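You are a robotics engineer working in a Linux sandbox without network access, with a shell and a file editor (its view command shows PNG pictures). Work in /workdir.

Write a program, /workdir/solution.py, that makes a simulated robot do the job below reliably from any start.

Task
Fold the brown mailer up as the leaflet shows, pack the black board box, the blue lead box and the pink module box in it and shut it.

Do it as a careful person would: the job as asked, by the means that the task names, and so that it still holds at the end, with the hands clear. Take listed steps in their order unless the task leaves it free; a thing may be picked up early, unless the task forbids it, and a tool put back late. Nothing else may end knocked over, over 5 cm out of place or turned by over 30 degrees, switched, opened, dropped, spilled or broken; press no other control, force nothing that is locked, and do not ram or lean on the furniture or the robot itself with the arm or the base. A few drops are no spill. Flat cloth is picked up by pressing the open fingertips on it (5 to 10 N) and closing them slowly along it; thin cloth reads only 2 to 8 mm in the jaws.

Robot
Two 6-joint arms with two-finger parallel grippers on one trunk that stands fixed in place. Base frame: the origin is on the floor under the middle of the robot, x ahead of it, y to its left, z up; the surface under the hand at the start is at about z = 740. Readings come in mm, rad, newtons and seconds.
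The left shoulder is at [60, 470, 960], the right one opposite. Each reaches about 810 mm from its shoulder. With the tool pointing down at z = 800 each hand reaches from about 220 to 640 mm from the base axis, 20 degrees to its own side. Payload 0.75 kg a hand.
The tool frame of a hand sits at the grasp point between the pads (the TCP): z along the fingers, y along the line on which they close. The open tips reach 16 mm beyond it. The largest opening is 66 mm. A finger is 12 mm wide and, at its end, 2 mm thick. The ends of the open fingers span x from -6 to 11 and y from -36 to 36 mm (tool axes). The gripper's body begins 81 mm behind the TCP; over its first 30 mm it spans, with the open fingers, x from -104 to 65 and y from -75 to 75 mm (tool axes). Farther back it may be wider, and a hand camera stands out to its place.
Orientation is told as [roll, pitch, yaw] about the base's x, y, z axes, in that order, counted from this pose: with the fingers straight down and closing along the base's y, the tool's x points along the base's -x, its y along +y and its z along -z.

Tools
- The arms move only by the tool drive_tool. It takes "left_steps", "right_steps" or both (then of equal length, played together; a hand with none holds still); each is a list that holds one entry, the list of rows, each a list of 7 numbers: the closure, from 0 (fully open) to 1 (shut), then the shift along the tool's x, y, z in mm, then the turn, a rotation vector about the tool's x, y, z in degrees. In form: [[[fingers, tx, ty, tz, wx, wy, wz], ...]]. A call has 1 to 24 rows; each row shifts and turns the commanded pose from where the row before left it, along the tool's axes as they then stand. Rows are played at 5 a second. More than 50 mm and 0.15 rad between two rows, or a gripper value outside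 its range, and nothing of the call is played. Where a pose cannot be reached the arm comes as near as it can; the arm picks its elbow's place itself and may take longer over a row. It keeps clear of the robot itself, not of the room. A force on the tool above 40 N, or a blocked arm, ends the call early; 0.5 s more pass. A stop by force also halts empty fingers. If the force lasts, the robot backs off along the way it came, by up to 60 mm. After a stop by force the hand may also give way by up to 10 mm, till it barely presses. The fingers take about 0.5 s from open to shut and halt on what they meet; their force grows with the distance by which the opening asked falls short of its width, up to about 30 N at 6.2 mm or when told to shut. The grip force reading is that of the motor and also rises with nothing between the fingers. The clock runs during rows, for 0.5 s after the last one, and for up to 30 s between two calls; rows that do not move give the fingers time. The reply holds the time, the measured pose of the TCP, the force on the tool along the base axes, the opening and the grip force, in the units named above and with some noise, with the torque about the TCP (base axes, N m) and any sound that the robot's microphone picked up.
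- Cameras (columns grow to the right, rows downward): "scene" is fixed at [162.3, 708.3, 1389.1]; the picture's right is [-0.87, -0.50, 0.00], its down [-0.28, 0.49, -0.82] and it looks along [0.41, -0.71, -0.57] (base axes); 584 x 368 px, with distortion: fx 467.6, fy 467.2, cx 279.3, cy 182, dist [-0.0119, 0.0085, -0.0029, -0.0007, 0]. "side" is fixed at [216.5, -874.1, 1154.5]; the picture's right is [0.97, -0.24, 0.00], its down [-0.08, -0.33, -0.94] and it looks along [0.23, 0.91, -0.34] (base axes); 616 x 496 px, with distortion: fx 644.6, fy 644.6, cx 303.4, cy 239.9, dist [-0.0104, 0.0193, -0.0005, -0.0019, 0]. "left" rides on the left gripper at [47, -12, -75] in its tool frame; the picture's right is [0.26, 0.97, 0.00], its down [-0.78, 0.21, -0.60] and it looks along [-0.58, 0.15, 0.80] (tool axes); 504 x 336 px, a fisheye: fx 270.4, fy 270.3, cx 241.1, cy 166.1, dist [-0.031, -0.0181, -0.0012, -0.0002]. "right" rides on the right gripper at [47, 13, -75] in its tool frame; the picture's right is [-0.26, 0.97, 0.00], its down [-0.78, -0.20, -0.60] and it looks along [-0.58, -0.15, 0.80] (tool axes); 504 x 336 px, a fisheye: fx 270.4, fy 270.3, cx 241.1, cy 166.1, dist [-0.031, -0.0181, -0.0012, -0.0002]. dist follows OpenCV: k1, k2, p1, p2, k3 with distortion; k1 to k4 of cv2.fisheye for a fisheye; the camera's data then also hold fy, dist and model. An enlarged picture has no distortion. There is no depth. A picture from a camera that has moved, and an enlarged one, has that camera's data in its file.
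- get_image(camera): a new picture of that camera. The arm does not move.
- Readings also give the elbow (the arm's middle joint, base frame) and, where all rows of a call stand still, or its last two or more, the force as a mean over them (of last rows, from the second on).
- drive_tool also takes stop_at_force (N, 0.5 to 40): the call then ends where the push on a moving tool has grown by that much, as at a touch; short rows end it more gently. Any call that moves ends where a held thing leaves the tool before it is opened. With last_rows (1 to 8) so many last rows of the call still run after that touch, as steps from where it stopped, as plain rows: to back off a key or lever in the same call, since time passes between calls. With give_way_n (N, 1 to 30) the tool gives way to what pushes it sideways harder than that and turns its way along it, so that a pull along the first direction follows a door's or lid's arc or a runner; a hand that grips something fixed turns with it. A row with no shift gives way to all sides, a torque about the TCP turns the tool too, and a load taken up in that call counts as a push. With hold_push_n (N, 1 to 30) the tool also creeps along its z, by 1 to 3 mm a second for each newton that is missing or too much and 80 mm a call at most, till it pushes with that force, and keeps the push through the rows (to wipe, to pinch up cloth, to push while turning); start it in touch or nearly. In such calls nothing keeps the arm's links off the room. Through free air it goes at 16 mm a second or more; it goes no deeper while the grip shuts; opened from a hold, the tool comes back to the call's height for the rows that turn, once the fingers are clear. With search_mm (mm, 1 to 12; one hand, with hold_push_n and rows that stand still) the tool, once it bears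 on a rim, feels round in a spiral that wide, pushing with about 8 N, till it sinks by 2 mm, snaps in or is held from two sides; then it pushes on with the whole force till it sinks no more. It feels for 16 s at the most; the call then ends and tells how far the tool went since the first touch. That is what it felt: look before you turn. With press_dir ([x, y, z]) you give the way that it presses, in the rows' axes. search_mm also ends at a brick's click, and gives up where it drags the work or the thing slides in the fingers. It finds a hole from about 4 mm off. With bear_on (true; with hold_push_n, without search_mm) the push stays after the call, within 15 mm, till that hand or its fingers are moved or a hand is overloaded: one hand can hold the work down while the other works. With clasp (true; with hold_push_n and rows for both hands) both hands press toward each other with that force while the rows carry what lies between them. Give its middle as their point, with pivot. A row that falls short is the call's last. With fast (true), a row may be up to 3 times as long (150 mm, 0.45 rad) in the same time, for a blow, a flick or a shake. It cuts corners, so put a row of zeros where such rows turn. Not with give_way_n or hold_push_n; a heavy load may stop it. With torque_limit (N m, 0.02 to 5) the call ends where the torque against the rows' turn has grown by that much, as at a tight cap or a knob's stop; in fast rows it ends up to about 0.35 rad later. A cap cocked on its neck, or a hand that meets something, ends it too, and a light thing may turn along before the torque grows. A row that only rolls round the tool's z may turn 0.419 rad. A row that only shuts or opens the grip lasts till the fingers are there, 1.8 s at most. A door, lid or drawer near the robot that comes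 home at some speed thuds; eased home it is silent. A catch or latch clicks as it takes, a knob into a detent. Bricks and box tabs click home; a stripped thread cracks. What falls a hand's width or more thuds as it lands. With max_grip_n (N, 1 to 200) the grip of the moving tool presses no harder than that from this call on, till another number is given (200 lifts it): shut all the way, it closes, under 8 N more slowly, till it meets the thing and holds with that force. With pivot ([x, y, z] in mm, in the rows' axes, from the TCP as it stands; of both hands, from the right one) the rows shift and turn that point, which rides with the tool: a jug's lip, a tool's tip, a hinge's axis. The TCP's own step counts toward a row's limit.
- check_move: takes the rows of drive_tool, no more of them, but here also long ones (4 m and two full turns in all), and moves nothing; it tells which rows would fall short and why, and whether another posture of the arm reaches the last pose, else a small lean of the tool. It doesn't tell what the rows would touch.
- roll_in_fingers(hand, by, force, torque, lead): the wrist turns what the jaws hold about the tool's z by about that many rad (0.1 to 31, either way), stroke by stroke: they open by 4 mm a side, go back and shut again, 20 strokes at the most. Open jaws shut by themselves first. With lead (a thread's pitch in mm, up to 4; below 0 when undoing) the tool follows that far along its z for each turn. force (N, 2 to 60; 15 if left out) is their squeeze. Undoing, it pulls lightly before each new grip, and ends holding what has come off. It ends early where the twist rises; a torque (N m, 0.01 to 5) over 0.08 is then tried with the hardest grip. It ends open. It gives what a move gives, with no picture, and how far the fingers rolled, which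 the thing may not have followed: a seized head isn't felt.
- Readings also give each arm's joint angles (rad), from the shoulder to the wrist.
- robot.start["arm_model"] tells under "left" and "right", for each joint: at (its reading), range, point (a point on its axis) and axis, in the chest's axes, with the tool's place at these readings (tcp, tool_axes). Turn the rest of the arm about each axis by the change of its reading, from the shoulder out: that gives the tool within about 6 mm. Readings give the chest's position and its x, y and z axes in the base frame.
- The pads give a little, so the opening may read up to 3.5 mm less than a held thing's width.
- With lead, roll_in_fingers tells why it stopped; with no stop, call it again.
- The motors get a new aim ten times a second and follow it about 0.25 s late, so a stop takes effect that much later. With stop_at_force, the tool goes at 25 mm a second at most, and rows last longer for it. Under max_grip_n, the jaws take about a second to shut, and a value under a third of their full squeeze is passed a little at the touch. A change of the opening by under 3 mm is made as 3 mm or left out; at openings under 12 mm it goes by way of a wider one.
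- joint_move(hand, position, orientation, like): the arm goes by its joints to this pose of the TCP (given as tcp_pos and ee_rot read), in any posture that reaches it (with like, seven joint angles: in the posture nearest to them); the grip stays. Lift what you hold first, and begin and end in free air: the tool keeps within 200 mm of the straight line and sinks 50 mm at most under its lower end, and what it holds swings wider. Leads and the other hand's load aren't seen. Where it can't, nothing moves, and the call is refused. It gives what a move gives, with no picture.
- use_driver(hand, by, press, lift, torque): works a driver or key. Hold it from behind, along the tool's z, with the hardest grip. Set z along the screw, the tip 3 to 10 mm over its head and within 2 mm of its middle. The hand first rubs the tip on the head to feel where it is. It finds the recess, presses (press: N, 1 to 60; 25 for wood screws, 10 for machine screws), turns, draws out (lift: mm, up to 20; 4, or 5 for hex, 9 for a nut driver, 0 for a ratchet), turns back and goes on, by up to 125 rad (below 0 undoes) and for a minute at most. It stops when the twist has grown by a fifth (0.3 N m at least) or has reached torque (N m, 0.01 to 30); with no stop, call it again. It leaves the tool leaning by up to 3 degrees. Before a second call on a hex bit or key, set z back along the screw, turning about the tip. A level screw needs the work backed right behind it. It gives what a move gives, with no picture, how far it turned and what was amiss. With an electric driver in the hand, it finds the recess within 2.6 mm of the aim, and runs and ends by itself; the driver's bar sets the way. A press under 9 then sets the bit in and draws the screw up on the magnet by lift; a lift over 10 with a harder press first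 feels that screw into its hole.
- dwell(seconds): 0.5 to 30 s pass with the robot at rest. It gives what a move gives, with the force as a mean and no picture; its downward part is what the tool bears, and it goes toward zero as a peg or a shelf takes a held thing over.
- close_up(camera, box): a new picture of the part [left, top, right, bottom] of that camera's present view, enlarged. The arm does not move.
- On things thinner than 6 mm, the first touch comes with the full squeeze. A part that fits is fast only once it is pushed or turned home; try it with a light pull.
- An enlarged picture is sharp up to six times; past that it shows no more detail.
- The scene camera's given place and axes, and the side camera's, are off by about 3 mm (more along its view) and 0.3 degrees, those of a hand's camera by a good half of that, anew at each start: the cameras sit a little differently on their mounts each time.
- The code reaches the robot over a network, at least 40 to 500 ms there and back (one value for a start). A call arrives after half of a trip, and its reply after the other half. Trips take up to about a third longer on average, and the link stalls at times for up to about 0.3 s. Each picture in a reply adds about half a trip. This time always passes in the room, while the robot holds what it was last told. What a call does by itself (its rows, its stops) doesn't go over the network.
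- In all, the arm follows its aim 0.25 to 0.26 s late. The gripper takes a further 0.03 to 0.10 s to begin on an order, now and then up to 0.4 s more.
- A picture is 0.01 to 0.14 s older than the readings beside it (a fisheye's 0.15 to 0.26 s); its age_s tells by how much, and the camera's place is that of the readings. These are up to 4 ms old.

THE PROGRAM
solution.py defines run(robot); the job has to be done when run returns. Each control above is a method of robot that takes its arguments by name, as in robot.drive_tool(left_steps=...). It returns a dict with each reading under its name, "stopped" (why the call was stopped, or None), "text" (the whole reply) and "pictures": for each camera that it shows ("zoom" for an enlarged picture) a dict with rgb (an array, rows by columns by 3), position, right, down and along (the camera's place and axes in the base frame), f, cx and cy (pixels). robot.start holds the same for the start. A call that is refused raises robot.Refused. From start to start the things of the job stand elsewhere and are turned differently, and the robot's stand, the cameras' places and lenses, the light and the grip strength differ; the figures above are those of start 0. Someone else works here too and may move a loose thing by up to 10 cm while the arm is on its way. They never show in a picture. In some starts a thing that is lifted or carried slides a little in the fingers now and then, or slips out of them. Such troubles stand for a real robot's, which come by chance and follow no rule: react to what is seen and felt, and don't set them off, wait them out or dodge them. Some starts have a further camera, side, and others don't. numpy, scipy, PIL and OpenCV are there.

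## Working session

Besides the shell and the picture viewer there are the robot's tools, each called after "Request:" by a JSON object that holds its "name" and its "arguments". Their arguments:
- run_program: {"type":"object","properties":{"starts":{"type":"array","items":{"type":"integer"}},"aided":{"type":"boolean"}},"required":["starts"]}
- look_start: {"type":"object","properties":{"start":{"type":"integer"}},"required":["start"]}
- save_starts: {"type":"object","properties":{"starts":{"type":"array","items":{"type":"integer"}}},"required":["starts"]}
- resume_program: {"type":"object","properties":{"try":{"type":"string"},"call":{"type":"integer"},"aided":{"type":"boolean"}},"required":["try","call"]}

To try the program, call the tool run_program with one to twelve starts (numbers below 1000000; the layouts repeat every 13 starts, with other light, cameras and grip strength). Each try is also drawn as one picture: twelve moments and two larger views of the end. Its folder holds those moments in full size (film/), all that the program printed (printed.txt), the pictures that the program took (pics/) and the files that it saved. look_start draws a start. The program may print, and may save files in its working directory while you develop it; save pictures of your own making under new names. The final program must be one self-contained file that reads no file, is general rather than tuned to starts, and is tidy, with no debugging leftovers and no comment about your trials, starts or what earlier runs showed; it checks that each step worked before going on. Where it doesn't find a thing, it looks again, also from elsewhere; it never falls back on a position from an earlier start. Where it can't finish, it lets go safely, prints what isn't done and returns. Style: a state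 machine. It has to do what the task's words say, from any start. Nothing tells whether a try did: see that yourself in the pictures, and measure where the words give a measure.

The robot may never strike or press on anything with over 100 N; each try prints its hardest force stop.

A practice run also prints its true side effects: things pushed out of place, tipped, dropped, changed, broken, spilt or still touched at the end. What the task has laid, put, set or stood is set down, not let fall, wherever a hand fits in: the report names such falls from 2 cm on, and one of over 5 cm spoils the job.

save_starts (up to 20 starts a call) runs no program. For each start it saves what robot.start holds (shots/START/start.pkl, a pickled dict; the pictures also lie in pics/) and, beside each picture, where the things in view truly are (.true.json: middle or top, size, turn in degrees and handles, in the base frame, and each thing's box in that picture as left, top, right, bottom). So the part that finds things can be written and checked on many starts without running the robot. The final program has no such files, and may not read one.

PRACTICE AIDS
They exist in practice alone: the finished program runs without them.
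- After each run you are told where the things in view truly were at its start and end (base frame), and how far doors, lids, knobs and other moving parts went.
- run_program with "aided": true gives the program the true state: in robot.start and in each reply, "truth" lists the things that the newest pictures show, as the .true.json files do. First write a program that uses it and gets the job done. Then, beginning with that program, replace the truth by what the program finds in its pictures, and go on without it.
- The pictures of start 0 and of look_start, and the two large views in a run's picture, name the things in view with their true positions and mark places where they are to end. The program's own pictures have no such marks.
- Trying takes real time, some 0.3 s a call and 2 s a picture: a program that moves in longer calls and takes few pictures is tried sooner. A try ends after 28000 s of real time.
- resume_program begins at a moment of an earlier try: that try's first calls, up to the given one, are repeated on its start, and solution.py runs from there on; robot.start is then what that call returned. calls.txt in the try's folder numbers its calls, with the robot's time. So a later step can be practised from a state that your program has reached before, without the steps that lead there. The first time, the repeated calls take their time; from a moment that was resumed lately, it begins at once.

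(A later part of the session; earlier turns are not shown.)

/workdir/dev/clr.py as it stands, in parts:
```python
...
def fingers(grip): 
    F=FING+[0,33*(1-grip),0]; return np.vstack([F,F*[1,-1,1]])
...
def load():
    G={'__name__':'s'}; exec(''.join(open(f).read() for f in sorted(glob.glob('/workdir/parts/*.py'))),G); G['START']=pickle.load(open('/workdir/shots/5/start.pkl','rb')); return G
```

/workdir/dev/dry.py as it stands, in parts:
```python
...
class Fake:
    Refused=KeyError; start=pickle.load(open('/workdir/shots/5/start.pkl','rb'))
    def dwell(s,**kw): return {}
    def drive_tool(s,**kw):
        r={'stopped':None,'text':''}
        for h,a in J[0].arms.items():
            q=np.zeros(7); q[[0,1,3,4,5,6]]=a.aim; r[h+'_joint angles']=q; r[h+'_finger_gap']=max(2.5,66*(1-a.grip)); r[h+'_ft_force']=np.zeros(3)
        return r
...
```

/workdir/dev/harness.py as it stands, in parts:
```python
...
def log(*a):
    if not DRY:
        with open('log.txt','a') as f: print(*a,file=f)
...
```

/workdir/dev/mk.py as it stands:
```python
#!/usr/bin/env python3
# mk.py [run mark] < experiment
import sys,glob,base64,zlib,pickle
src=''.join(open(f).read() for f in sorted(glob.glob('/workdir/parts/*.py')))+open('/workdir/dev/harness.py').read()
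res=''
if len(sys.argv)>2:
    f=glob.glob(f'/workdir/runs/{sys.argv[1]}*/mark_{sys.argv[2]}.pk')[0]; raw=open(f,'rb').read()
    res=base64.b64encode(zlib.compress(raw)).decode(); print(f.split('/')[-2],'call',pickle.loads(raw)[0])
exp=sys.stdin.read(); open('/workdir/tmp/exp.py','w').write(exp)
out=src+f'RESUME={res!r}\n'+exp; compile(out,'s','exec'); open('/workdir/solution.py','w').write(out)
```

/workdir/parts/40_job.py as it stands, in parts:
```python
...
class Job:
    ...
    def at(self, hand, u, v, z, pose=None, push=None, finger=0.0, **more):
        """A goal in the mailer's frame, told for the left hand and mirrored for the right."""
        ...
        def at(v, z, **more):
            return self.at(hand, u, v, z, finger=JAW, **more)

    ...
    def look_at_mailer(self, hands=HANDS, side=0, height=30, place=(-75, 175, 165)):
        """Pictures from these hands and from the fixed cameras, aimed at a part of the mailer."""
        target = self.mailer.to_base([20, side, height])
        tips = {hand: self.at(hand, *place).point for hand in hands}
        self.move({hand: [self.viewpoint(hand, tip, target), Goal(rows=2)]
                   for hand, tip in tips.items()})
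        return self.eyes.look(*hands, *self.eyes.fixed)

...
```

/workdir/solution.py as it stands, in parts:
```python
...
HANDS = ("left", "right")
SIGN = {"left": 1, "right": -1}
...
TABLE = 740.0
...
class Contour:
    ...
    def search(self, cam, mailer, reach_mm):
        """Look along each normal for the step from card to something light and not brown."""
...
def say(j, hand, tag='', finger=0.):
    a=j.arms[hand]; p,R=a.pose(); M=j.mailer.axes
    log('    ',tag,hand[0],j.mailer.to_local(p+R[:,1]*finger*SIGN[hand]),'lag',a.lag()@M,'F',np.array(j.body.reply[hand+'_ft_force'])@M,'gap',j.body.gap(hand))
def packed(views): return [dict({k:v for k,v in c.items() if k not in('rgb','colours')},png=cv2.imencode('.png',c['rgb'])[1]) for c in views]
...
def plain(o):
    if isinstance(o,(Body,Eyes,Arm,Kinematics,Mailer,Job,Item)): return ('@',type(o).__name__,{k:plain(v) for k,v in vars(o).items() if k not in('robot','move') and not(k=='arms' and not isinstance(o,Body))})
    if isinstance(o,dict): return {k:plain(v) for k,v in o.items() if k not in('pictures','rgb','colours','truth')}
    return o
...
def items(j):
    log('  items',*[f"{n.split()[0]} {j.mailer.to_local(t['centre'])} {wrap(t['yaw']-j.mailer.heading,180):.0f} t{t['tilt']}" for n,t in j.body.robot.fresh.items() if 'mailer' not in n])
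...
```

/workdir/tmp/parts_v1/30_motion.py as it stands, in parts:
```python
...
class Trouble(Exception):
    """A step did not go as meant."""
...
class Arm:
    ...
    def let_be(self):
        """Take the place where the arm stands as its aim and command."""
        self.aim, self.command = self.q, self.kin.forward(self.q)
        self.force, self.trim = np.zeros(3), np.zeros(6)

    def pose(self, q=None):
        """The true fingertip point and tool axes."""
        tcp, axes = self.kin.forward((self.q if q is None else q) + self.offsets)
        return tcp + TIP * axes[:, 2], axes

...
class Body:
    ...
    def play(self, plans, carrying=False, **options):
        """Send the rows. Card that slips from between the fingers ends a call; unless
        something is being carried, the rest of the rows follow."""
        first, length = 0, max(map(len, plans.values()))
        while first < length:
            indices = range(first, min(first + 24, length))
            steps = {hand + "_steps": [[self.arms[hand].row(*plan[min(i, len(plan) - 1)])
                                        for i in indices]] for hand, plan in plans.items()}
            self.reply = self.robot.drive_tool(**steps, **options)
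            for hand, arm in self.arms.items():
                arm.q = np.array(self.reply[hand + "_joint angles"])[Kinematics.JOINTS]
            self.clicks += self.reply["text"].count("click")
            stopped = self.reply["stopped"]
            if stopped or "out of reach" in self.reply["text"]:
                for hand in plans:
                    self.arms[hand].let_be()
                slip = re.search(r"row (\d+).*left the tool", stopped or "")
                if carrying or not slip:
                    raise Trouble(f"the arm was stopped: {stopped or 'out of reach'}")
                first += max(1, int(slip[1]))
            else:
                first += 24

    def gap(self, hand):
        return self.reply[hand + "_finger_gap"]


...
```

Request:
{"name": "run_program", "arguments": {"starts": [0,2,12], "aided": true}}

```text
start 0: the program ran to its end; ended at 1036 s after 425 calls; force stops 0; side effects: none; picture: runs/052_start0/film.png
truly, at the start (base frame, mm): brown mailer middle [376.0, -58.0, 741.0], turned -78.0 degrees; black board box middle [497.0, -342.0, 749.0], turned -174.0 degrees; brown mailer inside top [380.0, -57.0, 743.0], turned -78.0 degrees; blue lead box middle [441.0, 276.0, 750.0], turned 47.0 degrees; pink module box middle [647.0, -234.0, 757.0], turned -85.0 degrees; brown mailer right front ear middle [320.0, -198.0, 741.0], turned to -0.0 degrees (shut 90.0, open 0.0); brown mailer right wall top middle [410.0, -219.0, 741.0], turned to 0.0 degrees (shut 90.0, open 0.0); brown mailer right outer wall middle [404.0, -188.0, 741.0], turned to -0.0 degrees (shut 90.0, open 0.0); brown mailer right inner wall middle [417.0, -251.0, 741.0], turned to 0.0 degrees (shut 90.0, open 0.0); brown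 mailer right back ear middle [484.0, -163.0, 741.0], turned to 0.0 degrees (shut 90.0, open 0.0); brown mailer left wall top middle [342.0, 103.0, 741.0], turned to 0.0 degrees (shut 90.0, open 0.0); brown mailer left inner wall middle [335.0, 134.0, 741.0], turned to 0.0 degrees (shut 90.0, open 0.0); brown mailer left outer wall middle [349.0, 71.0, 741.0], turned to -0.0 degrees (shut 90.0, open 0.0); brown mailer front wall middle [293.0, -76.0, 741.0], turned to 0.0 degrees (shut 90.0, open 0.0); brown mailer left front ear middle [268.0, 46.0, 741.0], turned to -0.0 degrees (shut 90.0, open 0.0); brown mailer left back ear middle [432.0, 81.0, 741.0], turned to 0.0 degrees (shut 90.0, open 0.0)
truly, at the end (base frame, mm): brown mailer middle [392.0, 22.0, 741.0], turned -95.0 degrees; black board box middle [495.0, -329.0, 749.0], turned -173.0 degrees; brown mailer inside top [396.0, 22.0, 743.0], turned -95.0 degrees; blue lead box middle [402.0, 73.0, 753.0], turned -5.0 degrees; pink module box middle [647.0, -234.0, 757.0], turned -85.0 degrees; brown mailer left lid wing middle [453.0, 131.0, 855.0], turned to 0.1 degrees (shut 90.0, open 0.0); brown mailer left wall top middle [401.0, 122.0, 799.0], turned to 91.8 degrees (shut 90.0, open 0.0); brown mailer right lid wing middle [431.0, -95.0, 855.0], turned to 5.0 degrees (shut 90.0, open 0.0); brown mailer tuck flap middle [436.0, 18.0, 934.0], turned to 0.1 degrees (shut 90.0, open 0.0); brown mailer left outer wall middle [401.0, 125.0, 771.0], turned to 89.5 degrees (shut 90.0, open 0.0); brown mailer left inner wall middle [400.0, 118.0, 771.0], turned to 87.5 degrees (shut 90.0, open 0.0); brown mailer right wall top middle [383.0, -78.0, 799.0], turned to 92.5 degrees (shut 90.0, open 0.0);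 brown mailer lid middle [443.0, 18.0, 854.0], turned to 4.0 degrees (shut 90.0, open 0.0); brown mailer left back ear middle [432.0, 119.0, 769.0], turned to 89.5 degrees (shut 90.0, open 0.0); brown mailer front wall middle [335.0, 27.0, 770.0], turned to 89.4 degrees (shut 90.0, open 0.0); brown mailer right outer wall middle [383.0, -81.0, 771.0], turned to 89.5 degrees (shut 90.0, open 0.0)
truly, parts that move: brown mailer right front ear turns from 90 (shut) to 0 (open) degrees: -0 at the start, -58.3 to 153.1 on the way, 89.5 at the end; brown mailer right wall top turns from 90 (shut) to 0 (open) degrees: 0 at the start, -0.2 to 98.8 on the way, 92.5 at the end; brown mailer right outer wall turns from 90 (shut) to 0 (open) degrees: -0 at the start, -0.1 to 90.5 on the way, 89.5 at the end; brown mailer right inner wall turns from 90 (shut) to 0 (open) degrees: 0 at the start, 0 to 109.8 on the way, 86.8 at the end; brown mailer right back ear turns from 90 (shut) to 0 (open) degrees: 0 at the start, -69 to 150.7 on the way, 89.5 at the end; brown mailer left wall top turns from 90 (shut) to 0 (open) degrees: 0 at the start, -0.7 to 99.3 on the way, 91.8 at the end; brown mailer left inner wall turns from 90 (shut) to 0 (open) degrees: 0 at the start, -0.1 to 109.2 on the way, 87.5 at the end; brown mailer left outer wall turns from 90 (shut) to 0 (open) degrees: -0 at the start, -4.2 to 90.4 on the way, 89.5 at the end
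STOP Stop('wings') ['need']

start 2: the program ran to its end; ended at 967 s after 396 calls; force stops 1, the hardest at 40 N; side effects: sample lead is still touched; picture: runs/052_start2/film.png
truly, at the start (base frame, mm): brown mailer middle [336.0, -128.0, 741.0], turned -59.0 degrees; black board box middle [342.0, -472.0, 749.0], turned 70.0 degrees; brown mailer inside top [339.0, -126.0, 743.0], turned -59.0 degrees; blue lead box middle [451.0, 279.0, 750.0], turned -8.0 degrees; pink module box middle [538.0, -341.0, 757.0], turned -135.0 degrees; brown mailer left outer wall middle [268.0, -14.0, 741.0], turned to -0.0 degrees (shut 90.0, open 0.0); brown mailer left wall top middle [252.0, 14.0, 741.0], turned to 0.0 degrees (shut 90.0, open 0.0); brown mailer left back ear middle [344.0, 22.0, 741.0], turned to 0.0 degrees (shut 90.0, open 0.0); brown mailer left inner wall middle [235.0, 41.0, 741.0], turned to 0.0 degrees (shut 90.0, open 0.0); brown mailer left front ear middle [200.0, -64.0, 741.0], turned to -0.0 degrees (shut 90.0, open 0.0); brown mailer back wall middle [409.0, -85.0, 741.0], turned to -0.0 degrees (shut 90.0, open 0.0); brown mailer front wall middle [262.0, -172.0, 741.0], turned to 0.0 degrees (shut 90.0, open 0.0); brown mailer left lid wing middle [425.0, 56.0, 741.0], turned to 0.0 degrees (shut 90.0, open 0.0); brown mailer right inner wall middle [436.0, -298.0, 741.0], turned to 0.0 degrees (shut 90.0, open 0.0); brown mailer lid middle [481.0, -42.0, 741.0], turned to -0.0 degrees (shut 90.0, open 0.0); brown mailer right front ear middle [327.0, -279.0, 741.0], turned to -0.0 degrees (shut 90.0, open 0.0)
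truly, at the end (base frame, mm): brown mailer middle [409.0, -19.0, 741.0], turned -83.0 degrees; black board box middle [417.0, -59.0, 752.0], turned 8.0 degrees; brown mailer inside top [413.0, -18.0, 743.0], turned -83.0 degrees; blue lead box middle [490.0, 223.0, 750.0], turned -18.0 degrees; pink module box middle [538.0, -341.0, 757.0], turned -135.0 degrees; brown mailer right wall top middle [421.0, -118.0, 799.0], turned to 92.4 degrees (shut 90.0, open 0.0); brown mailer right lid wing middle [479.0, -124.0, 855.0], turned to -5.4 degrees (shut 90.0, open 0.0); brown mailer right front ear middle [390.0, -122.0, 769.0], turned to 89.5 degrees (shut 90.0, open 0.0); brown mailer right outer wall middle [422.0, -122.0, 771.0], turned to 89.5 degrees (shut 90.0, open 0.0); brown mailer right inner wall middle [421.0, -115.0, 771.0], turned to 86.9 degrees (shut 90.0, open 0.0); brown mailer left lid wing middle [448.0, 100.0, 855.0], turned to 0.3 degrees (shut 90.0, open 0.0); brown mailer left outer wall middle [395.0, 84.0, 771.0], turned to 89.5 degrees (shut 90.0, open 0.0); brown mailer right back ear middle [453.0, -114.0, 769.0], turned to 89.5 degrees (shut 90.0, open 0.0); brown mailer left wall top middle [396.0, 80.0, 799.0], turned to 90.5 degrees (shut 90.0, open 0.0); brown mailer left inner wall middle [396.0, 77.0, 771.0], turned to 88.8 degrees (shut 90.0, open 0.0); brown mailer left front ear middle [364.0, 76.0, 769.0], turned to 89.5 degrees (shut 90.0, open 0.0)
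truly, parts that move: brown mailer left outer wall turns from 90 (shut) to 0 (open) degrees: -0 at the start, -1.2 to 89.9 on the way, 89.5 at the end; brown mailer left wall top turns from 90 (shut) to 0 (open) degrees: 0 at the start, -0.5 to 98.4 on the way, 90.5 at the end; brown mailer left back ear turns from 90 (shut) to 0 (open) degrees: 0 at the start, -62.1 to 143.4 on the way, 89.5 at the end; brown mailer left inner wall turns from 90 (shut) to 0 (open) degrees: 0 at the start, -0.1 to 109.3 on the way, 88.8 at the end; brown mailer left front ear turns from 90 (shut) to 0 (open) degrees: -0 at the start, -35 to 164.8 on the way, 89.5 at the end; brown mailer back wall turns from 90 (shut) to 0 (open) degrees: -0 at the start, -0.1 to 157.2 on the way, 89.4 at the end; brown mailer front wall turns from 90 (shut) to 0 (open) degrees: 0 at the start, 0 to 150.1 on the way, 89.4 at the end; brown mailer left lid wing turns from 90 (shut) to 0 (open) degrees: 0 at the start, 0 to 0.6 on the way, 0.3 at the end
STOP Trouble('the arm was stopped: stopped in row 1 (left hand): the force on the tool passed its limit at 40 N (the readings are from after the stop); the commanded pose is now the measured one') ['pick', 'move', 'play']

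start 12: the program ran to its end; ended at 22 s after 24 calls; force stops 0; side effects: none; picture: runs/052_start12/film.png
truly, at the start (base frame, mm): brown mailer middle [429.0, -142.0, 741.0], turned -4.0 degrees; black board box middle [290.0, -478.0, 749.0], turned -31.0 degrees; brown mailer inside top [429.0, -138.0, 743.0], turned -4.0 degrees; blue lead box middle [525.0, 289.0, 750.0], turned 37.0 degrees; pink module box middle [280.0, -291.0, 757.0], turned 112.0 degrees; brown mailer left lid wing middle [327.0, 35.0, 741.0], turned to 0.0 degrees (shut 90.0, open 0.0); brown mailer lid middle [440.0, 27.0, 741.0], turned to -0.0 degrees (shut 90.0, open 0.0); brown mailer tuck flap middle [445.0, 107.0, 741.0], turned to -0.0 degrees (shut 90.0, open 0.0); brown mailer left back ear middle [310.0, -50.0, 741.0], turned to 0.0 degrees (shut 90.0, open 0.0); brown mailer back wall middle [435.0, -56.0, 741.0], turned to -0.0 degrees (shut 90.0, open 0.0); brown mailer left front ear middle [299.0, -218.0, 741.0], turned to -0.0 degrees (shut 90.0, open 0.0); brown mailer left outer wall middle [297.0, -134.0, 741.0], turned to -0.0 degrees (shut 90.0, open 0.0); brown mailer right lid wing middle [553.0, 21.0, 741.0], turned to 0.0 degrees (shut 90.0, open 0.0); brown mailer left wall top middle [265.0, -132.0, 741.0], turned to 0.0 degrees (shut 90.0, open 0.0); brown mailer front wall middle [424.0, -227.0, 741.0], turned to 0.0 degrees (shut 90.0, open 0.0); brown mailer left inner wall middle [233.0, -130.0, 741.0], turned to 0.0 degrees (shut 90.0, open 0.0)
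truly, at the end (base frame, mm): brown mailer middle [429.0, -142.0, 741.0], turned -4.0 degrees; black board box middle [290.0, -478.0, 749.0], turned -31.0 degrees; brown mailer inside top [429.0, -138.0, 743.0], turned -4.0 degrees; blue lead box middle [525.0, 289.0, 750.0], turned 37.0 degrees; pink module box middle [280.0, -291.0, 757.0], turned 112.0 degrees; brown mailer left front ear middle [299.0, -218.0, 741.0], turned to -0.0 degrees (shut 90.0, open 0.0); brown mailer left lid wing middle [327.0, 35.0, 741.0], turned to 0.0 degrees (shut 90.0, open 0.0); brown mailer front wall middle [424.0, -227.0, 741.0], turned to 0.0 degrees (shut 90.0, open 0.0); brown mailer tuck flap middle [445.0, 107.0, 741.0], turned to -0.0 degrees (shut 90.0, open 0.0); brown mailer left outer wall middle [297.0, -134.0, 741.0], turned to -0.0 degrees (shut 90.0, open 0.0); brown mailer left wall top middle [265.0, -132.0, 741.0], turned to 0.0 degrees (shut 90.0, open 0.0); brown mailer lid middle [440.0, 27.0, 741.0], turned to -0.0 degrees (shut 90.0, open 0.0); brown mailer left inner wall middle [233.0, -130.0, 741.0], turned to 0.0 degrees (shut 90.0, open 0.0); brown mailer left back ear middle [310.0, -50.0, 741.0], turned to 0.0 degrees (shut 90.0, open 0.0); brown mailer back wall middle [435.0, -56.0, 741.0], turned to -0.0 degrees (shut 90.0, open 0.0); brown mailer right front ear middle [548.0, -234.0, 741.0], turned to -0.0 degrees (shut 90.0, open 0.0)
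truly, parts that move: brown mailer left lid wing turns from 90 (shut) to 0 (open) degrees: 0 at the start, 0 to 0 on the way, 0 at the end; brown mailer lid turns from 90 (shut) to 0 (open) degrees: -0 at the start, -0 to -0 on the way, -0 at the end; brown mailer tuck flap turns from 90 (shut) to 0 (open) degrees: -0 at the start, -0 to -0 on the way, -0 at the end; brown mailer left back ear turns from 90 (shut) to 0 (open) degrees: 0 at the start, 0 to 0 on the way, 0 at the end; brown mailer back wall turns from 90 (shut) to 0 (open) degrees: -0 at the start, -0 to -0 on the way, -0 at the end; brown mailer left front ear turns from 90 (shut) to 0 (open) degrees: -0 at the start, -0 to -0 on the way, -0 at the end; brown mailer left outer wall turns from 90 (shut) to 0 (open) degrees: -0 at the start, -0 to -0 on the way, -0 at the end; brown mailer right lid wing turns from 90 (shut) to 0 (open) degrees: 0 at the start, 0 to 0 on the way, 0 at the end
STOP Trouble('the place [ 246. -206.  905.] is out of reach') ['true_inspect', 'look_at_mailer', 'move', 'plan', 'leg']
```

```bash
cd /workdir && cat > dev/lg.sh <<'E'
#!/bin/bash
# lg.sh run_start [pattern]
grep -E "${2:-^(LOOK|STOP|clicks|real|survey|  items|black|blue|pink)}" /workdir/runs/$1*/log.txt -h | sed -E 's/\.0\b//g; s/ +/ /g; s/, /,/g' | cut -c1-${3:-190}
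E
chmod +x dev/lg.sh; dev/lg.sh 052_start0; echo; dev/lg.sh 052_start2 | tail -22; ls runs/052_start0 | grep -c look
```

```text
survey 0.8556674718856812 1684 [array([-1.4,-0.4,0.4,3.7,0.5,1.6]),array([-0.1,-0.3,0.1,-0.1,0.4,-1.6])]
LOOK 29 (376,-58,741,12,0) 
 items black [ 59.3 -303. 9. ] -6 t0 blue [133. 313.2 10. ] 35 t0 pink [ 228.5 -228.5 17. ] 83 t0
LOOK 39 (350,-33,742,3,0) 
LOOK 50 (340,-19,742,0,0) 
 items black [ 157. -323. 9.] 6 t0 blue [101. 295. 10.] 47 t0 pink [ 307. -215. 17.] -85 t0
LOOK 68 (342,-20,742,1,0) 
LOOK 88 (342,-21,741,0,0) front=20 RW=40
LOOK 113 (342,-22,742,1,0) back=93 front=19 RW=5
LOOK 124 (396,-20,741,1,0) back=92 front=21 RW=5
LOOK 153 (404,-21,741,4,0) back=92 front=94 LFE=-30 RFE=-30 RW=5
LOOK 185 (407,-23,741,4,0) back=87 front=88 LFE=-30 RBE=90 RFE=92 RW=4
LOOK 218 (410,-20,741,4,0) back=88 front=88 LFE=93 RBE=90 RFE=92 RW=4
LOOK 239 (410,-19,741,4,0) back=87 front=88 LBE=90 LFE=93 RBE=90 RFE=91
LOOK 253 (410,-19,741,4,0) back=87 front=88 LBE=90 LFE=93 RFE=91 RI=18 RO=52 RR=27
clicks 2
LOOK 282 (411,-20,741,4,0) back=88 front=88 LBE=90 LFE=93 RFE=90 RI=86 RO=90 RR=93 RW=3
LOOK 301 (413,-19,741,4,0) back=88 front=88 LBE=90 LFE=92 LI=9 LR=8 RFE=90 RI=87 RO=90 RR=93 RW=3
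LOOK 315 (413,-19,741,4,0) back=88 front=88 LBE=90 LFE=92 LI=11 LO=51 LR=29 RFE=90 RI=87 RO=90 RR=93 RW=3
clicks 2
LOOK 345 (417,-20,741,6,0) back=89 front=90 LBE=90 LFE=90 LI=88 LO=90 LR=92 RBE=90 RI=87 RO=90 RR=92 RW=3
 items black [ 45.9 -328.6 9. ] 0 t0 blue [ 54.8 291.9 10. ] 41 t0 pink [ 206.4 -236.9 17. ] 89 t0
black [ 497. -342. 749.5] (np.float64(207.51184330967845),20,6)
LOOK 374 (417,-20,741,6,0) back=89 LBE=90 LI=88 LO=90 LR=92 RBE=90 RI=87 RO=90 RR=92 RW=3
 items black [ 45.3 -315.5 9. ] 1 t0 blue [ 54.8 291.9 10. ] 41 t0 pink [ 206.4 -236.9 17. ] 89 t0
blue [441. 276. 750.5] (np.float64(177.2441761566605),20,47)
LOOK 402 (416,-15,741,5,0) back=90 LBE=90 LI=88 LO=90 LR=92 RBE=90 RI=87 RO=90 RR=92 RW=3
 items black [ 51.3 -319.7 9. ] 2 t0 blue [ 2.3 49. 13. ] -1 t0 pink [ 211. -238.3 17. ] -90 t0
pink [ 647. -234. 757.] (np.float64(-24.17610026387524),20,95)
LOOK 425 (392,22,741,-5,0) back=91 front=89 LBE=90 LI=88 LO=90 LR=92 lid=4 RO=90 RR=92 RW=5
STOP Stop('wings')
real 532.0448384284973

LOOK 73 (341,-25,742,3,0) 
LOOK 92 (345,-24,742,2,0) front=19 RW=39
LOOK 118 (337,-25,742,1,0) back=90 front=19 RBE=-34 RW=-5
LOOK 129 (392,-21,742,1,0) back=90 front=19 RBE=-34 RW=-5
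LOOK 157 (404,-23,742,6,0) back=88 front=90 LBE=-34 LFE=-17 lid=4 RFE=-17 RW=-5
LOOK 190 (405,-23,741,6,0) back=89 front=86 LFE=-17 RBE=86 RFE=94 RW=-5
LOOK 223 (406,-21,741,6,0) back=89 front=84 LFE=99 lid=3 RBE=86 RFE=94 RW=-5
LOOK 242 (406,-20,741,6,0) back=89 front=82 LBE=86 LFE=99 lid=4 RBE=85 RFE=94
LOOK 257 (406,-20,741,6,0) back=89 front=82 LBE=85 LFE=99 lid=4 RFE=94 RI=12 RO=53 RR=33
clicks 2
LOOK 285 (408,-21,741,6,0) back=89 front=89 LBE=85 LFE=99 lid=3 RBE=90 RFE=90 RI=87 RO=90 RR=93 RW=-5
LOOK 306 (408,-21,741,6,0) back=89 front=88 LBE=85 LFE=99 lid=3 RBE=90 RFE=90 RI=87 RO=90 RR=93 RW=-5
LOOK 320 (409,-20,741,7,0) back=89 front=88 LBE=86 LFE=99 LO=52 LR=34 lid=3 RBE=90 RFE=90 RI=87 RO=90 RR=93 RW=-5
clicks 2
LOOK 353 (410,-20,741,7,0) back=90 front=90 LBE=90 LFE=90 LI=89 LO=90 LR=90 RBE=90 RFE=90 RI=87 RO=90 RR=92 RW=-5
 items black [-122.6 -440.3 9. ] 63 t0 blue [ 77.1 291.8 10. ] -15 t0 pink [ 87.9 -334.2 17. ] 38 t0
black [ 342. -472. 749.5] (np.float64(322.40070336322884),20,70)
LOOK 386 (409,-19,741,7,0) back=90 front=90 LFE=90 LI=89 LO=90 LR=90 RBE=90 RFE=90 RI=87 RO=90 RR=92 RW=-5
 items black [ 3.1 -40.7 12. ] 1 t0 blue [ 78. 290.7 10. ] -15 t0 pink [ 88.8 -335.3 17. ] 38 t0
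blue [451. 279. 750.5] (np.float64(224.48343719397263),20,-8)
STOP Trouble('the arm was stopped: stopped in row 1 (left hand): the force on the tool passed its limit at 40 N (the readings are from after the stop); the commanded pose is now the measured
real 504.57190918922424
20
```

```bash
cd /workdir && sed -n '/^black/,$p' runs/052_start0/log.txt | sed -E 's/\.0\b//g; s/ +/ /g' | cut -c1-200; echo; sed -n '/^black/,$p' runs/052_start2/log.txt | sed -E 's/\.0\b//g; s/ +/ /g' | cut -c1-200 | grep -v LOOK;  grep -h '!' runs/052_start[02]/log.txt | cut -c1-140 | head -20; ls runs/052_start0/s*.png | tail -3
```

```text
black [ 497. -342. 749.5] (np.float64(207.51184330967845), 20, 6)
 picked r [ 55.1 -310.5 23.5] lag [15.2 18.1 18.5] F [-0.3 -0.3 1.2] gap 9.8
 put r [ 12.5 -27.7 29. ] lag [14.5 12.3 22. ] F [-0. 0.8 -2.9] gap 0
 T 4 put (417, -20, 741, 6, 0) back=89 front=89 LBE=90 LI=88 LO=89 LR=92 RBE=90 RI=87 RO=90 RR=92 RW=3
LOOK 374 (417, -20, 741, 6, 0) back=89 LBE=90 LI=88 LO=90 LR=92 RBE=90 RI=87 RO=90 RR=92 RW=3
 items black [ 45.3 -315.5 9. ] 1 t0 blue [ 54.8 291.9 10. ] 41 t0 pink [ 206.4 -236.9 17. ] 89 t0
blue [441. 276. 750.5] (np.float64(177.2441761566605), 20, 47)
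 picked l [ 50.5 288.3 4. ] lag [ 0.2 0.4 -1. ] F [-0.6 -0. 3.6] gap 44.6
 put l [-1.6 42.3 8.6] lag [0.4 0.3 1.6] F [-2.3 4.3 4. ] gap 44.6
 T 5 put (417, -20, 741, 6, 0) back=89 front=89 LBE=90 LI=88 LO=90 LR=92 RI=87 RO=90 RR=92
LOOK 402 (416, -15, 741, 5, 0) back=90 LBE=90 LI=88 LO=90 LR=92 RBE=90 RI=87 RO=90 RR=92 RW=3
 items black [ 51.3 -319.7 9. ] 2 t0 blue [ 2.3 49. 13. ] -1 t0 pink [ 211. -238.3 17. ] -90 t0
pink [ 647. -234. 757.] (np.float64(-24.17610026387524), 20, 95)
MARK r 403 t=974
 T 6 wing (394, 23, 741, -3, 0) back=91 front=89 LI=88 LO=90 LR=91 lid=3 RBE=90 RI=87 RO=90 RR=92 RW=6
LOOK 425 (392, 22, 741, -5, 0) back=91 front=89 LBE=90 LI=88 LO=90 LR=92 lid=4 RO=90 RR=92 RW=5
STOP Stop('wings')
real 532.0448384284973

black [ 342. -472. 749.5] (np.float64(322.40070336322884), 20, 70)
 picked r [-123.3 -441.9 5.4] lag [2. 3.8 0.4] F [-0.3 0.3 -0.1] gap 49.1
 put r [ 0.6 -39.1 10. ] lag [2.6 0.9 3. ] F [-6.1 -4.9 13.8] gap 49.1
 T 4 put (410, -16, 741, 6, 0) back=89 front=89 LFE=90 LI=89 LO=89 LR=90 lid=3 RBE=90 RFE=90 RI=87 RO=90 RR=92 RW=-5
 items black [ 3.1 -40.7 12. ] 1 t0 blue [ 78. 290.7 10. ] -15 t0 pink [ 88.8 -335.3 17. ] 38 t0
blue [451. 279. 750.5] (np.float64(224.48343719397263), 20, -8)
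 ! 396 ['stops so far: 1, the hardest at 40 N', 'stopped in row 1 (left hand): the force on the tool passed its limit at 40 N (the readings are from after the stop); the commanded pose is now the mea'
STOP Trouble('the arm was stopped: stopped in row 1 (left hand): the force on the tool passed its limit at 40 N (the readings are from after the stop); the commanded pose is now the measured one')
real 504.57190918922424
   ! 263 ['heard: click, click']
   ! 327 ['stopped in row 8 (left hand): the held thing left the tool; the commanded pose is now the measured one']
   ! 329 ['heard: click, click']
   ! 267 ['heard: click, click']
   ! 334 ['heard: click, click']
   ! 396 ['stops so far: 1, the hardest at 40 N', 'stopped in row 1 (left hand): the force on the tool passed its limit at 40 N (the reading
runs/052_start0/s04.png
runs/052_start0/s05.png
runs/052_start0/s06.png
```

```bash
cd /workdir && python3 - <<'E'
p='parts/30_motion.py'; s=open(p).read()
old=s[s.index('            stopped = self.reply["stopped"]'):s.index('    def gap(self')]
new='''            stopped = self.reply["stopped"]
            if not stopped and "out of reach" not in self.reply["text"]:
                first += 24
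                continue
            for hand in HANDS if stopped else plans:
                arm = self.arms[hand]
                plans.setdefault(hand, [(arm.aim, arm.grip, arm.force)])
                arm.let_be()
            slip = re.search(r"row (\\d+).*left the tool", stopped or "")
            if carrying or not slip:
                raise Trouble(f"the arm was stopped: {stopped or 'out of reach'}")
            first = min(first + max(1, int(slip[1])), length - 1)

'''
s=s.replace(old,new); open(p,'w').write(s)
p='parts/40_job.py'; s=open(p).read()
s=s.replace('''        tips = {hand: self.at(hand, *place).point for hand in hands}
''','''        x, y = np.clip([self.mailer.x, self.mailer.y], [330, -70], [420, 30])
        tips = {hand: np.array([x, y, TABLE]) + np.multiply(place, [1, SIGN[hand], 1]) for hand in hands}
''')
open(p,'w').write(s)
E
cat > dev/sweep.py <<'E'
import sys,numpy as np,pickle,traceback,cv2,json,glob
sys.path.insert(0,'/workdir/dev'); import clr
G={'__name__':'sol'}; exec(open('/workdir/solution.py').read(),G); G['DRY']=True
class Fake:
    Refused=KeyError; start=pickle.load(open('/workdir/shots/5/start.pkl','rb'))
    def dwell(s,**kw): return {}
    def drive_tool(s,**kw):
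        r={'stopped':None,'text':''}
        for h,a in J[0].arms.items():
            q=np.zeros(7); q[[0,1,3,4,5,6]]=a.aim; r[h+'_joint angles']=q; r[h+'_finger_gap']=max(2.5,66*(1-a.grip)); r[h+'_ft_force']=np.zeros(3)
        return r
J=[]; ob=G['begin']
def begin(r): J.append(ob(r)); J[0].mailer=G['Mailer'](340,-20,0); return J[0]
G['begin']=begin; orow=G['Arm'].row; PTS={}
def row(s,q,g,f):
    names=[x.name for x in traceback.extract_stack()]; 
    if 'seq' in names:
        step=names[names.index('seq')+1]
        if step not in('pick','put'):
            p,R=s.pose(q); P=p+np.vstack([clr.BODY,clr.fingers(g)])@R.T; PTS.setdefault(step,[]).append(P[P[:,2]<785])
    return orow(s,q,g,f)
G['Arm'].row=row; G['run'](Fake())
for k,v in PTS.items():
    P=np.vstack(v)
    for zz in (766,779):
        Q=P[(P[:,2]<zz)&(abs(P[:,1]+20)>140)]
        if len(Q): print(k,zz-740,'x',Q[:,0].min().round(),Q[:,0].max().round(),'y',Q[:,1].min().round(),Q[:,1].max().round())
for s in range(13):
    seen={}
    for f in glob.glob(f'/workdir/shots/{s}/pics/*.true.json'):
        d=json.load(open(f)); d=d if isinstance(d,list) else d.get('things',d)
        for t in d: seen[t['name']]=t
    out=[]
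    for n,t in sorted(seen.items()):
        if 'mailer' in n: continue
        best=(1e9,'')
        for k,v in PTS.items():
            P=np.vstack(v)
            if not len(P): continue
            L=(P-t['centre'])@G['turn'](G['UP'],t['yaw']); d=np.linalg.norm(np.maximum(abs(L)-np.array(t['size'])/2,0),axis=1).min(); best=min(best,(d,k))
        out.append(f"{n.split()[0]} {t['centre'][0]:.0f},{t['centre'][1]:.0f},{t['yaw']:.0f}"+(f" **{best[0]:.0f} {best[1]}" if best[0]<15 else ''))
    print(s,' | '.join(out))
E
python3 dev/mk.py < tmp/e.py && python3 dev/sweep.py
```

```text
ALL DONE
raise_wing 26 x 504.0 535.0 y -190.0 -160.0
raise_wing 39 x 472.0 539.0 y -200.0 131.0
take_wing 26 x 492.0 552.0 y -253.0 -160.0
take_wing 39 x 492.0 552.0 y -273.0 -160.0
start_front_crease 26 x 492.0 552.0 y -253.0 -161.0
start_front_crease 39 x 490.0 552.0 y -267.0 -161.0
fold_back_wall 26 x 326.0 501.0 y -350.0 195.0
fold_back_wall 39 x 322.0 550.0 y -350.0 211.0
centre 26 x 328.0 413.0 y -239.0 199.0
centre 39 x 323.0 419.0 y -252.0 212.0
fold_front_wall 26 x 401.0 437.0 y 120.0 144.0
fold_front_wall 39 x 378.0 442.0 y 120.0 218.0
fold_ears 26 x 273.0 510.0 y -274.0 234.0
fold_ears 39 x 245.0 525.0 y -292.0 252.0
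start_flap 26 x 384.0 415.0 y -274.0 234.0
start_flap 39 x 381.0 419.0 y -284.0 244.0
raise_side_wall 26 x 381.0 412.0 y -276.0 236.0
raise_side_wall 39 x 373.0 419.0 y -301.0 261.0
0 black 497,-342,-174 | blue 441,276,47 **2 fold_ears | pink 647,-234,-85
1 black 588,-415,-79 | blue 612,226,164 | pink 500,-314,-111 **4 fold_ears
2 black 342,-472,70 | blue 451,279,-8 **14 fold_ears | pink 538,-341,-135
3 black 348,-380,141 | blue 452,225,-5 **0 start_flap | pink 465,-290,-82 **0 fold_ears
4 black 574,-363,-156 | blue 557,314,-136 | pink 446,-351,108 **2 fold_back_wall
5 black 491,-435,21 | blue 567,263,-77 | pink 413,-306,126 **0 fold_back_wall
6 black 514,-387,-41 | blue 586,242,13 | pink 663,-162,-165
7 black 668,-170,-155 | blue 407,272,-6 **8 fold_ears | pink 327,-406,159
8 black 362,-307,-28 **0 fold_back_wall | blue 461,249,-11 **1 fold_ears | pink 526,-339,49
9 black 659,-226,-8 | blue 543,303,-94 | pink 414,-323,179 **0 fold_back_wall
10 black 637,-208,85 | blue 385,238,-59 **0 fold_ears | pink 414,-385,-52 **4 fold_back_wall
11 black 487,-369,12 | blue 419,238,-33 **0 raise_side_wall | pink 591,-288,110 **10 take_wing
12 black 290,-478,-31 | blue 525,289,37 | pink 280,-291,112 **0 fold_ears
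```

```bash
cd /workdir && cat > dev/vl.py <<'E'
# helpers for saved looks
import sys,glob,pickle,numpy as np,cv2
def load():
    G={'__name__':'s'}; exec(''.join(open(f).read() for f in sorted(glob.glob('/workdir/parts/*.py')))+open('/workdir/dev/harness.py').read()+'\nRESUME=""',G); return G
def look(G,f):
    d=pickle.load(open(f,'rb'))
    for c in d['views']:
        c['rgb']=cv2.imdecode(c['png'],1); c['colours']=G['balanced'](c,d['white'][c['name']])
    return d
def mont(ims,cols,w,out='/workdir/tmp/m.png'):
    ims=[cv2.resize(i,(w,int(i.shape[0]*w/i.shape[1])),interpolation=cv2.INTER_AREA if i.shape[1]>w else cv2.INTER_CUBIC) for i in ims]; rows=[]
    for k in range(0,len(ims),cols):
        r=ims[k:k+cols]; h=max(i.shape[0] for i in r); r=[np.pad(i,((0,h-i.shape[0]),(0,0),(0,0))) for i in r]+[np.zeros((h,w,3),np.uint8)]*(cols-len(r)); rows.append(np.hstack(r))
    cv2.imwrite(out,np.vstack(rows)[:,:,::-1])
E
python3 - <<'E'
import sys; sys.path.insert(0,'/workdir/dev'); from vl import *
G=load(); ims=[]
for n in (153,218,253,345):
    d=look(G,f'/workdir/runs/052_start0/look{n:04d}.pk'); ims+=[c['rgb'] for c in d['views']]+[d['views'][0]['rgb']*0]*(4-len(d['views']))
mont(ims,4,480)
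E
```

```text
(no output)
```

View /workdir/tmp/m.png

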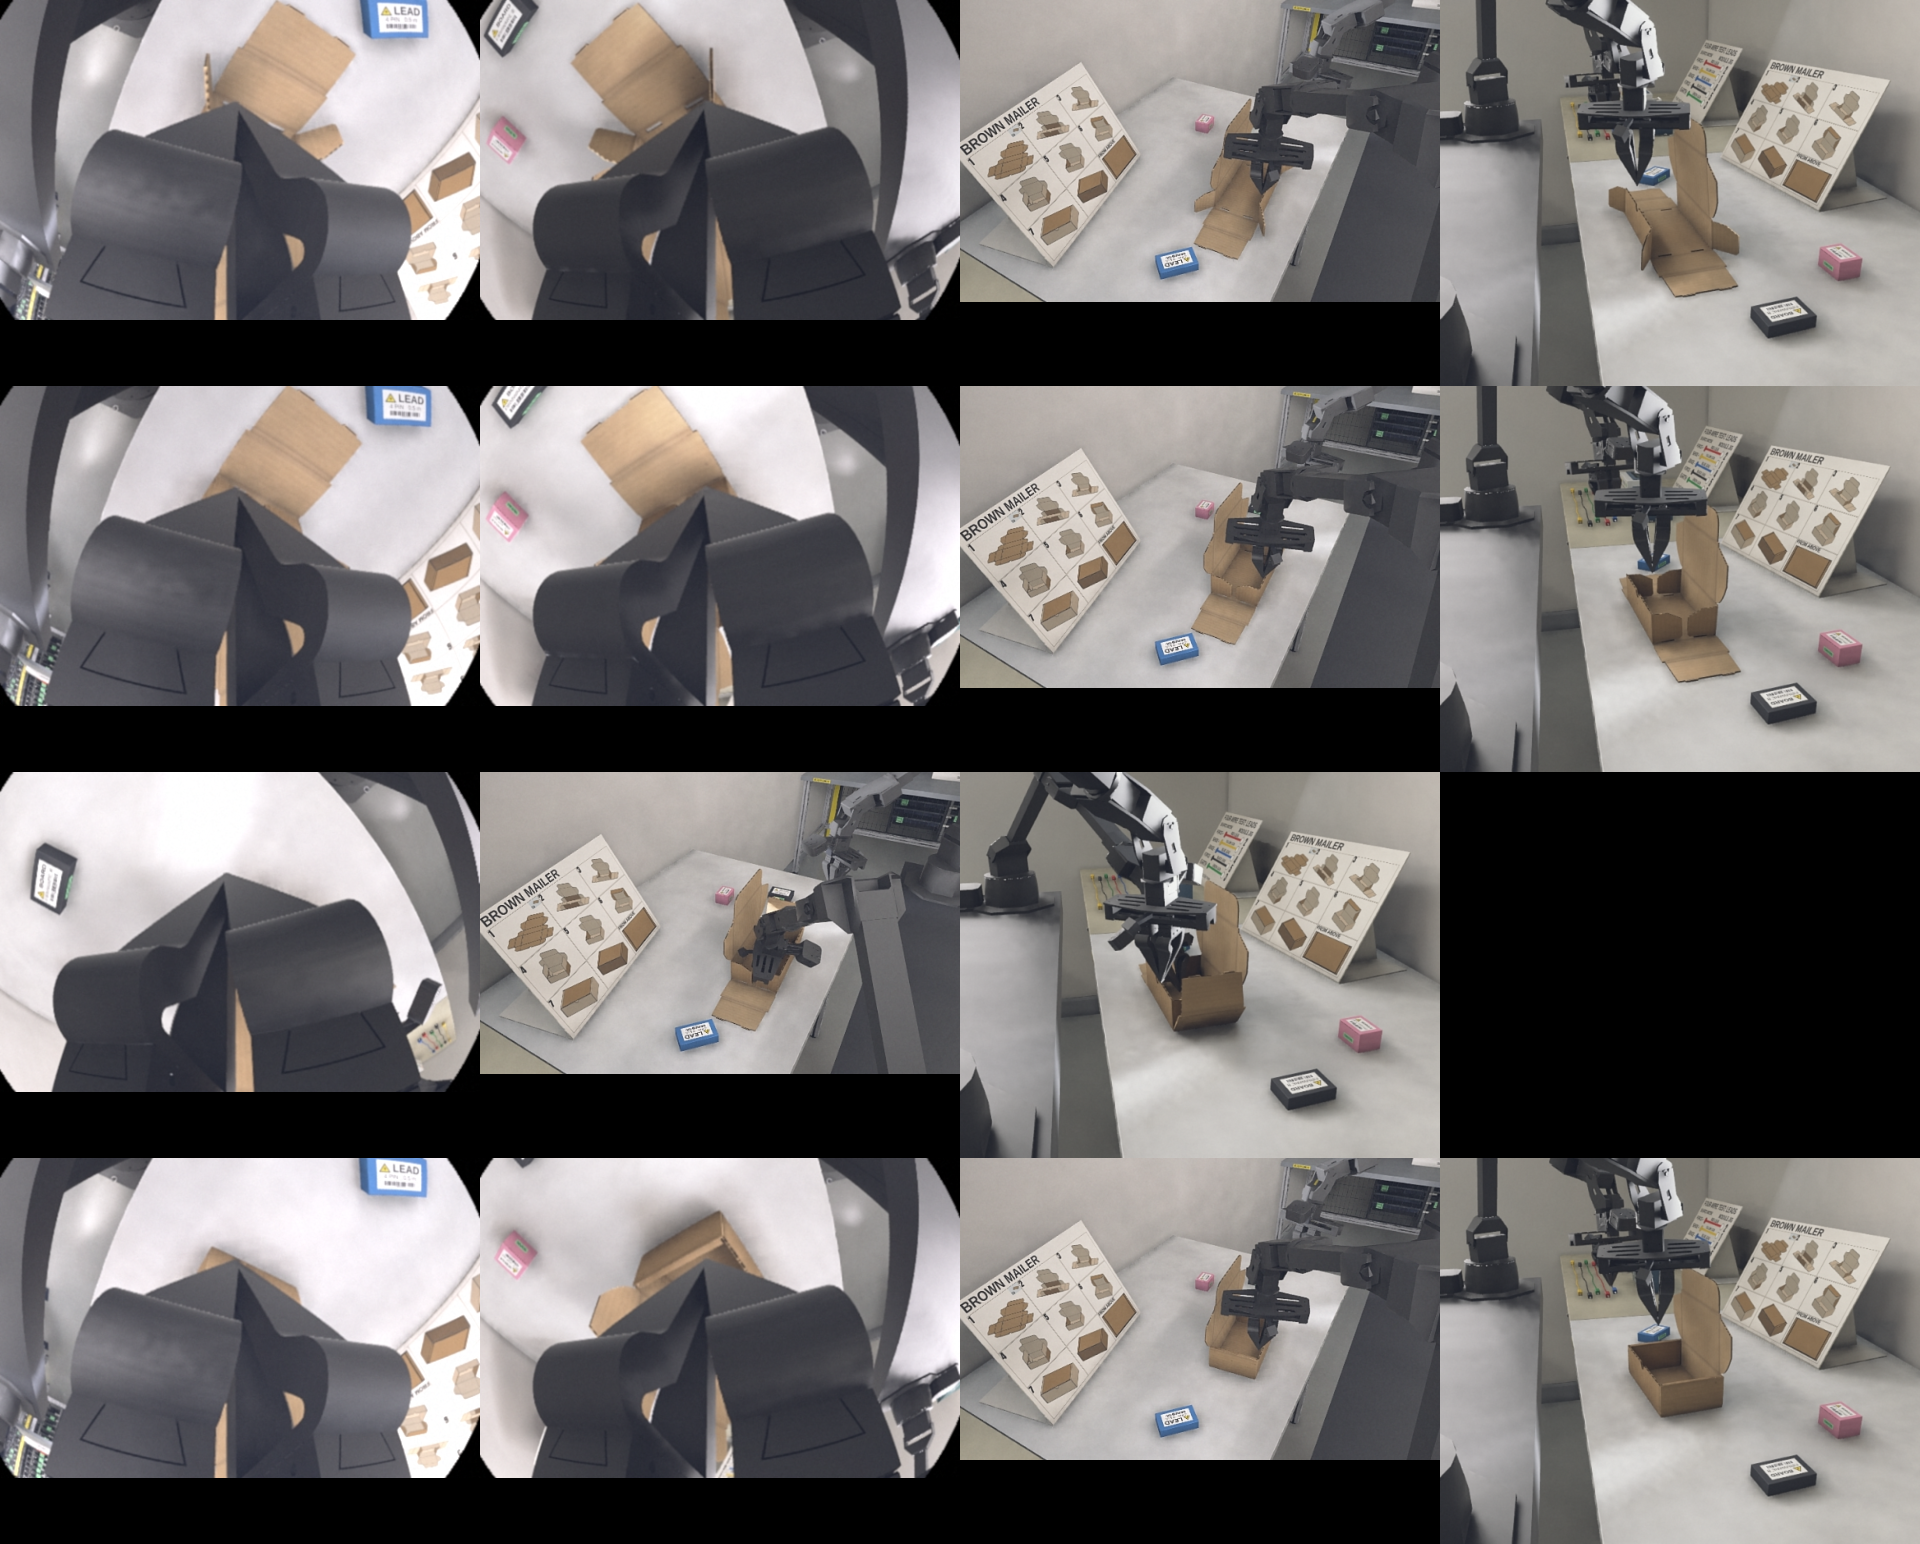

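```bash
cd /workdir && cat > tmp/ic.py <<'E'
import sys,json; sys.path.insert(0,'/workdir/dev'); from vl import *
G=load(); ims=[]; rows={}
for s in range(13):
    st=pickle.load(open(f'/workdir/shots/{s}/start.pkl','rb')); T={}
    for f in glob.glob(f'/workdir/shots/{s}/pics/*.true.json'):
        d=json.load(open(f)); d=d if isinstance(d,list) else d.get('things',d)
        for t in d: T[t['name'].split()[0]]=t
    for cn,c in st['pictures'].items():
        w=G['table_colour'](c)
        if w is None: continue
        col=G['balanced'](c,w)
        for n in ('black','blue','pink'):
            t=T[n]; p=G['project'](c,np.array(t['centre'])); H,W=col.shape[:2]
            r=int(c['f']*55/np.linalg.norm(t['centre']-c['position']))
            if r<p[0]<W-r and r<p[1]<H-r:
                crop=col[int(p[1])-r:int(p[1])+r,int(p[0])-r:int(p[0])+r]
                ims.append((n,cv2.resize(np.clip(crop*200,0,255).astype(np.uint8),(100,100),interpolation=cv2.INTER_CUBIC)))
                x=crop.reshape(-1,3); k={'black':-x.sum(1),'blue':x[:,2]-x[:,0],'pink':x[:,0]+x[:,2]-2*x[:,1]}[n]
                rows.setdefault(n,[]).append(np.median(x[k>=np.percentile(k,88)],0))
for n,r in rows.items():
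    r=np.array(r); ch=r/r.sum(1,keepdims=True); print(n,len(r),'sum',np.percentile(r.sum(1),[5,25,50,75,95]).round(2).tolist(),'chroma',np.percentile(ch,[15,50,85],axis=0).round(2).tolist())
mont([i for n,i in sorted(ims,key=lambda a:a[0])],16,100)
E
python3 tmp/ic.py
```

```text
black 39 sum [0.62, 0.78, 0.86, 1.01, 1.1] chroma [[0.3, 0.32, 0.35], [0.31, 0.33, 0.37], [0.32, 0.33, 0.37]]
blue 40 sum [0.8, 1.22, 1.67, 1.81, 1.94] chroma [[0.22, 0.32, 0.42], [0.23, 0.32, 0.44], [0.26, 0.33, 0.46]]
pink 39 sum [1.53, 1.83, 2.06, 2.39, 2.59] chroma [[0.39, 0.28, 0.32], [0.39, 0.28, 0.32], [0.4, 0.29, 0.33]]
```

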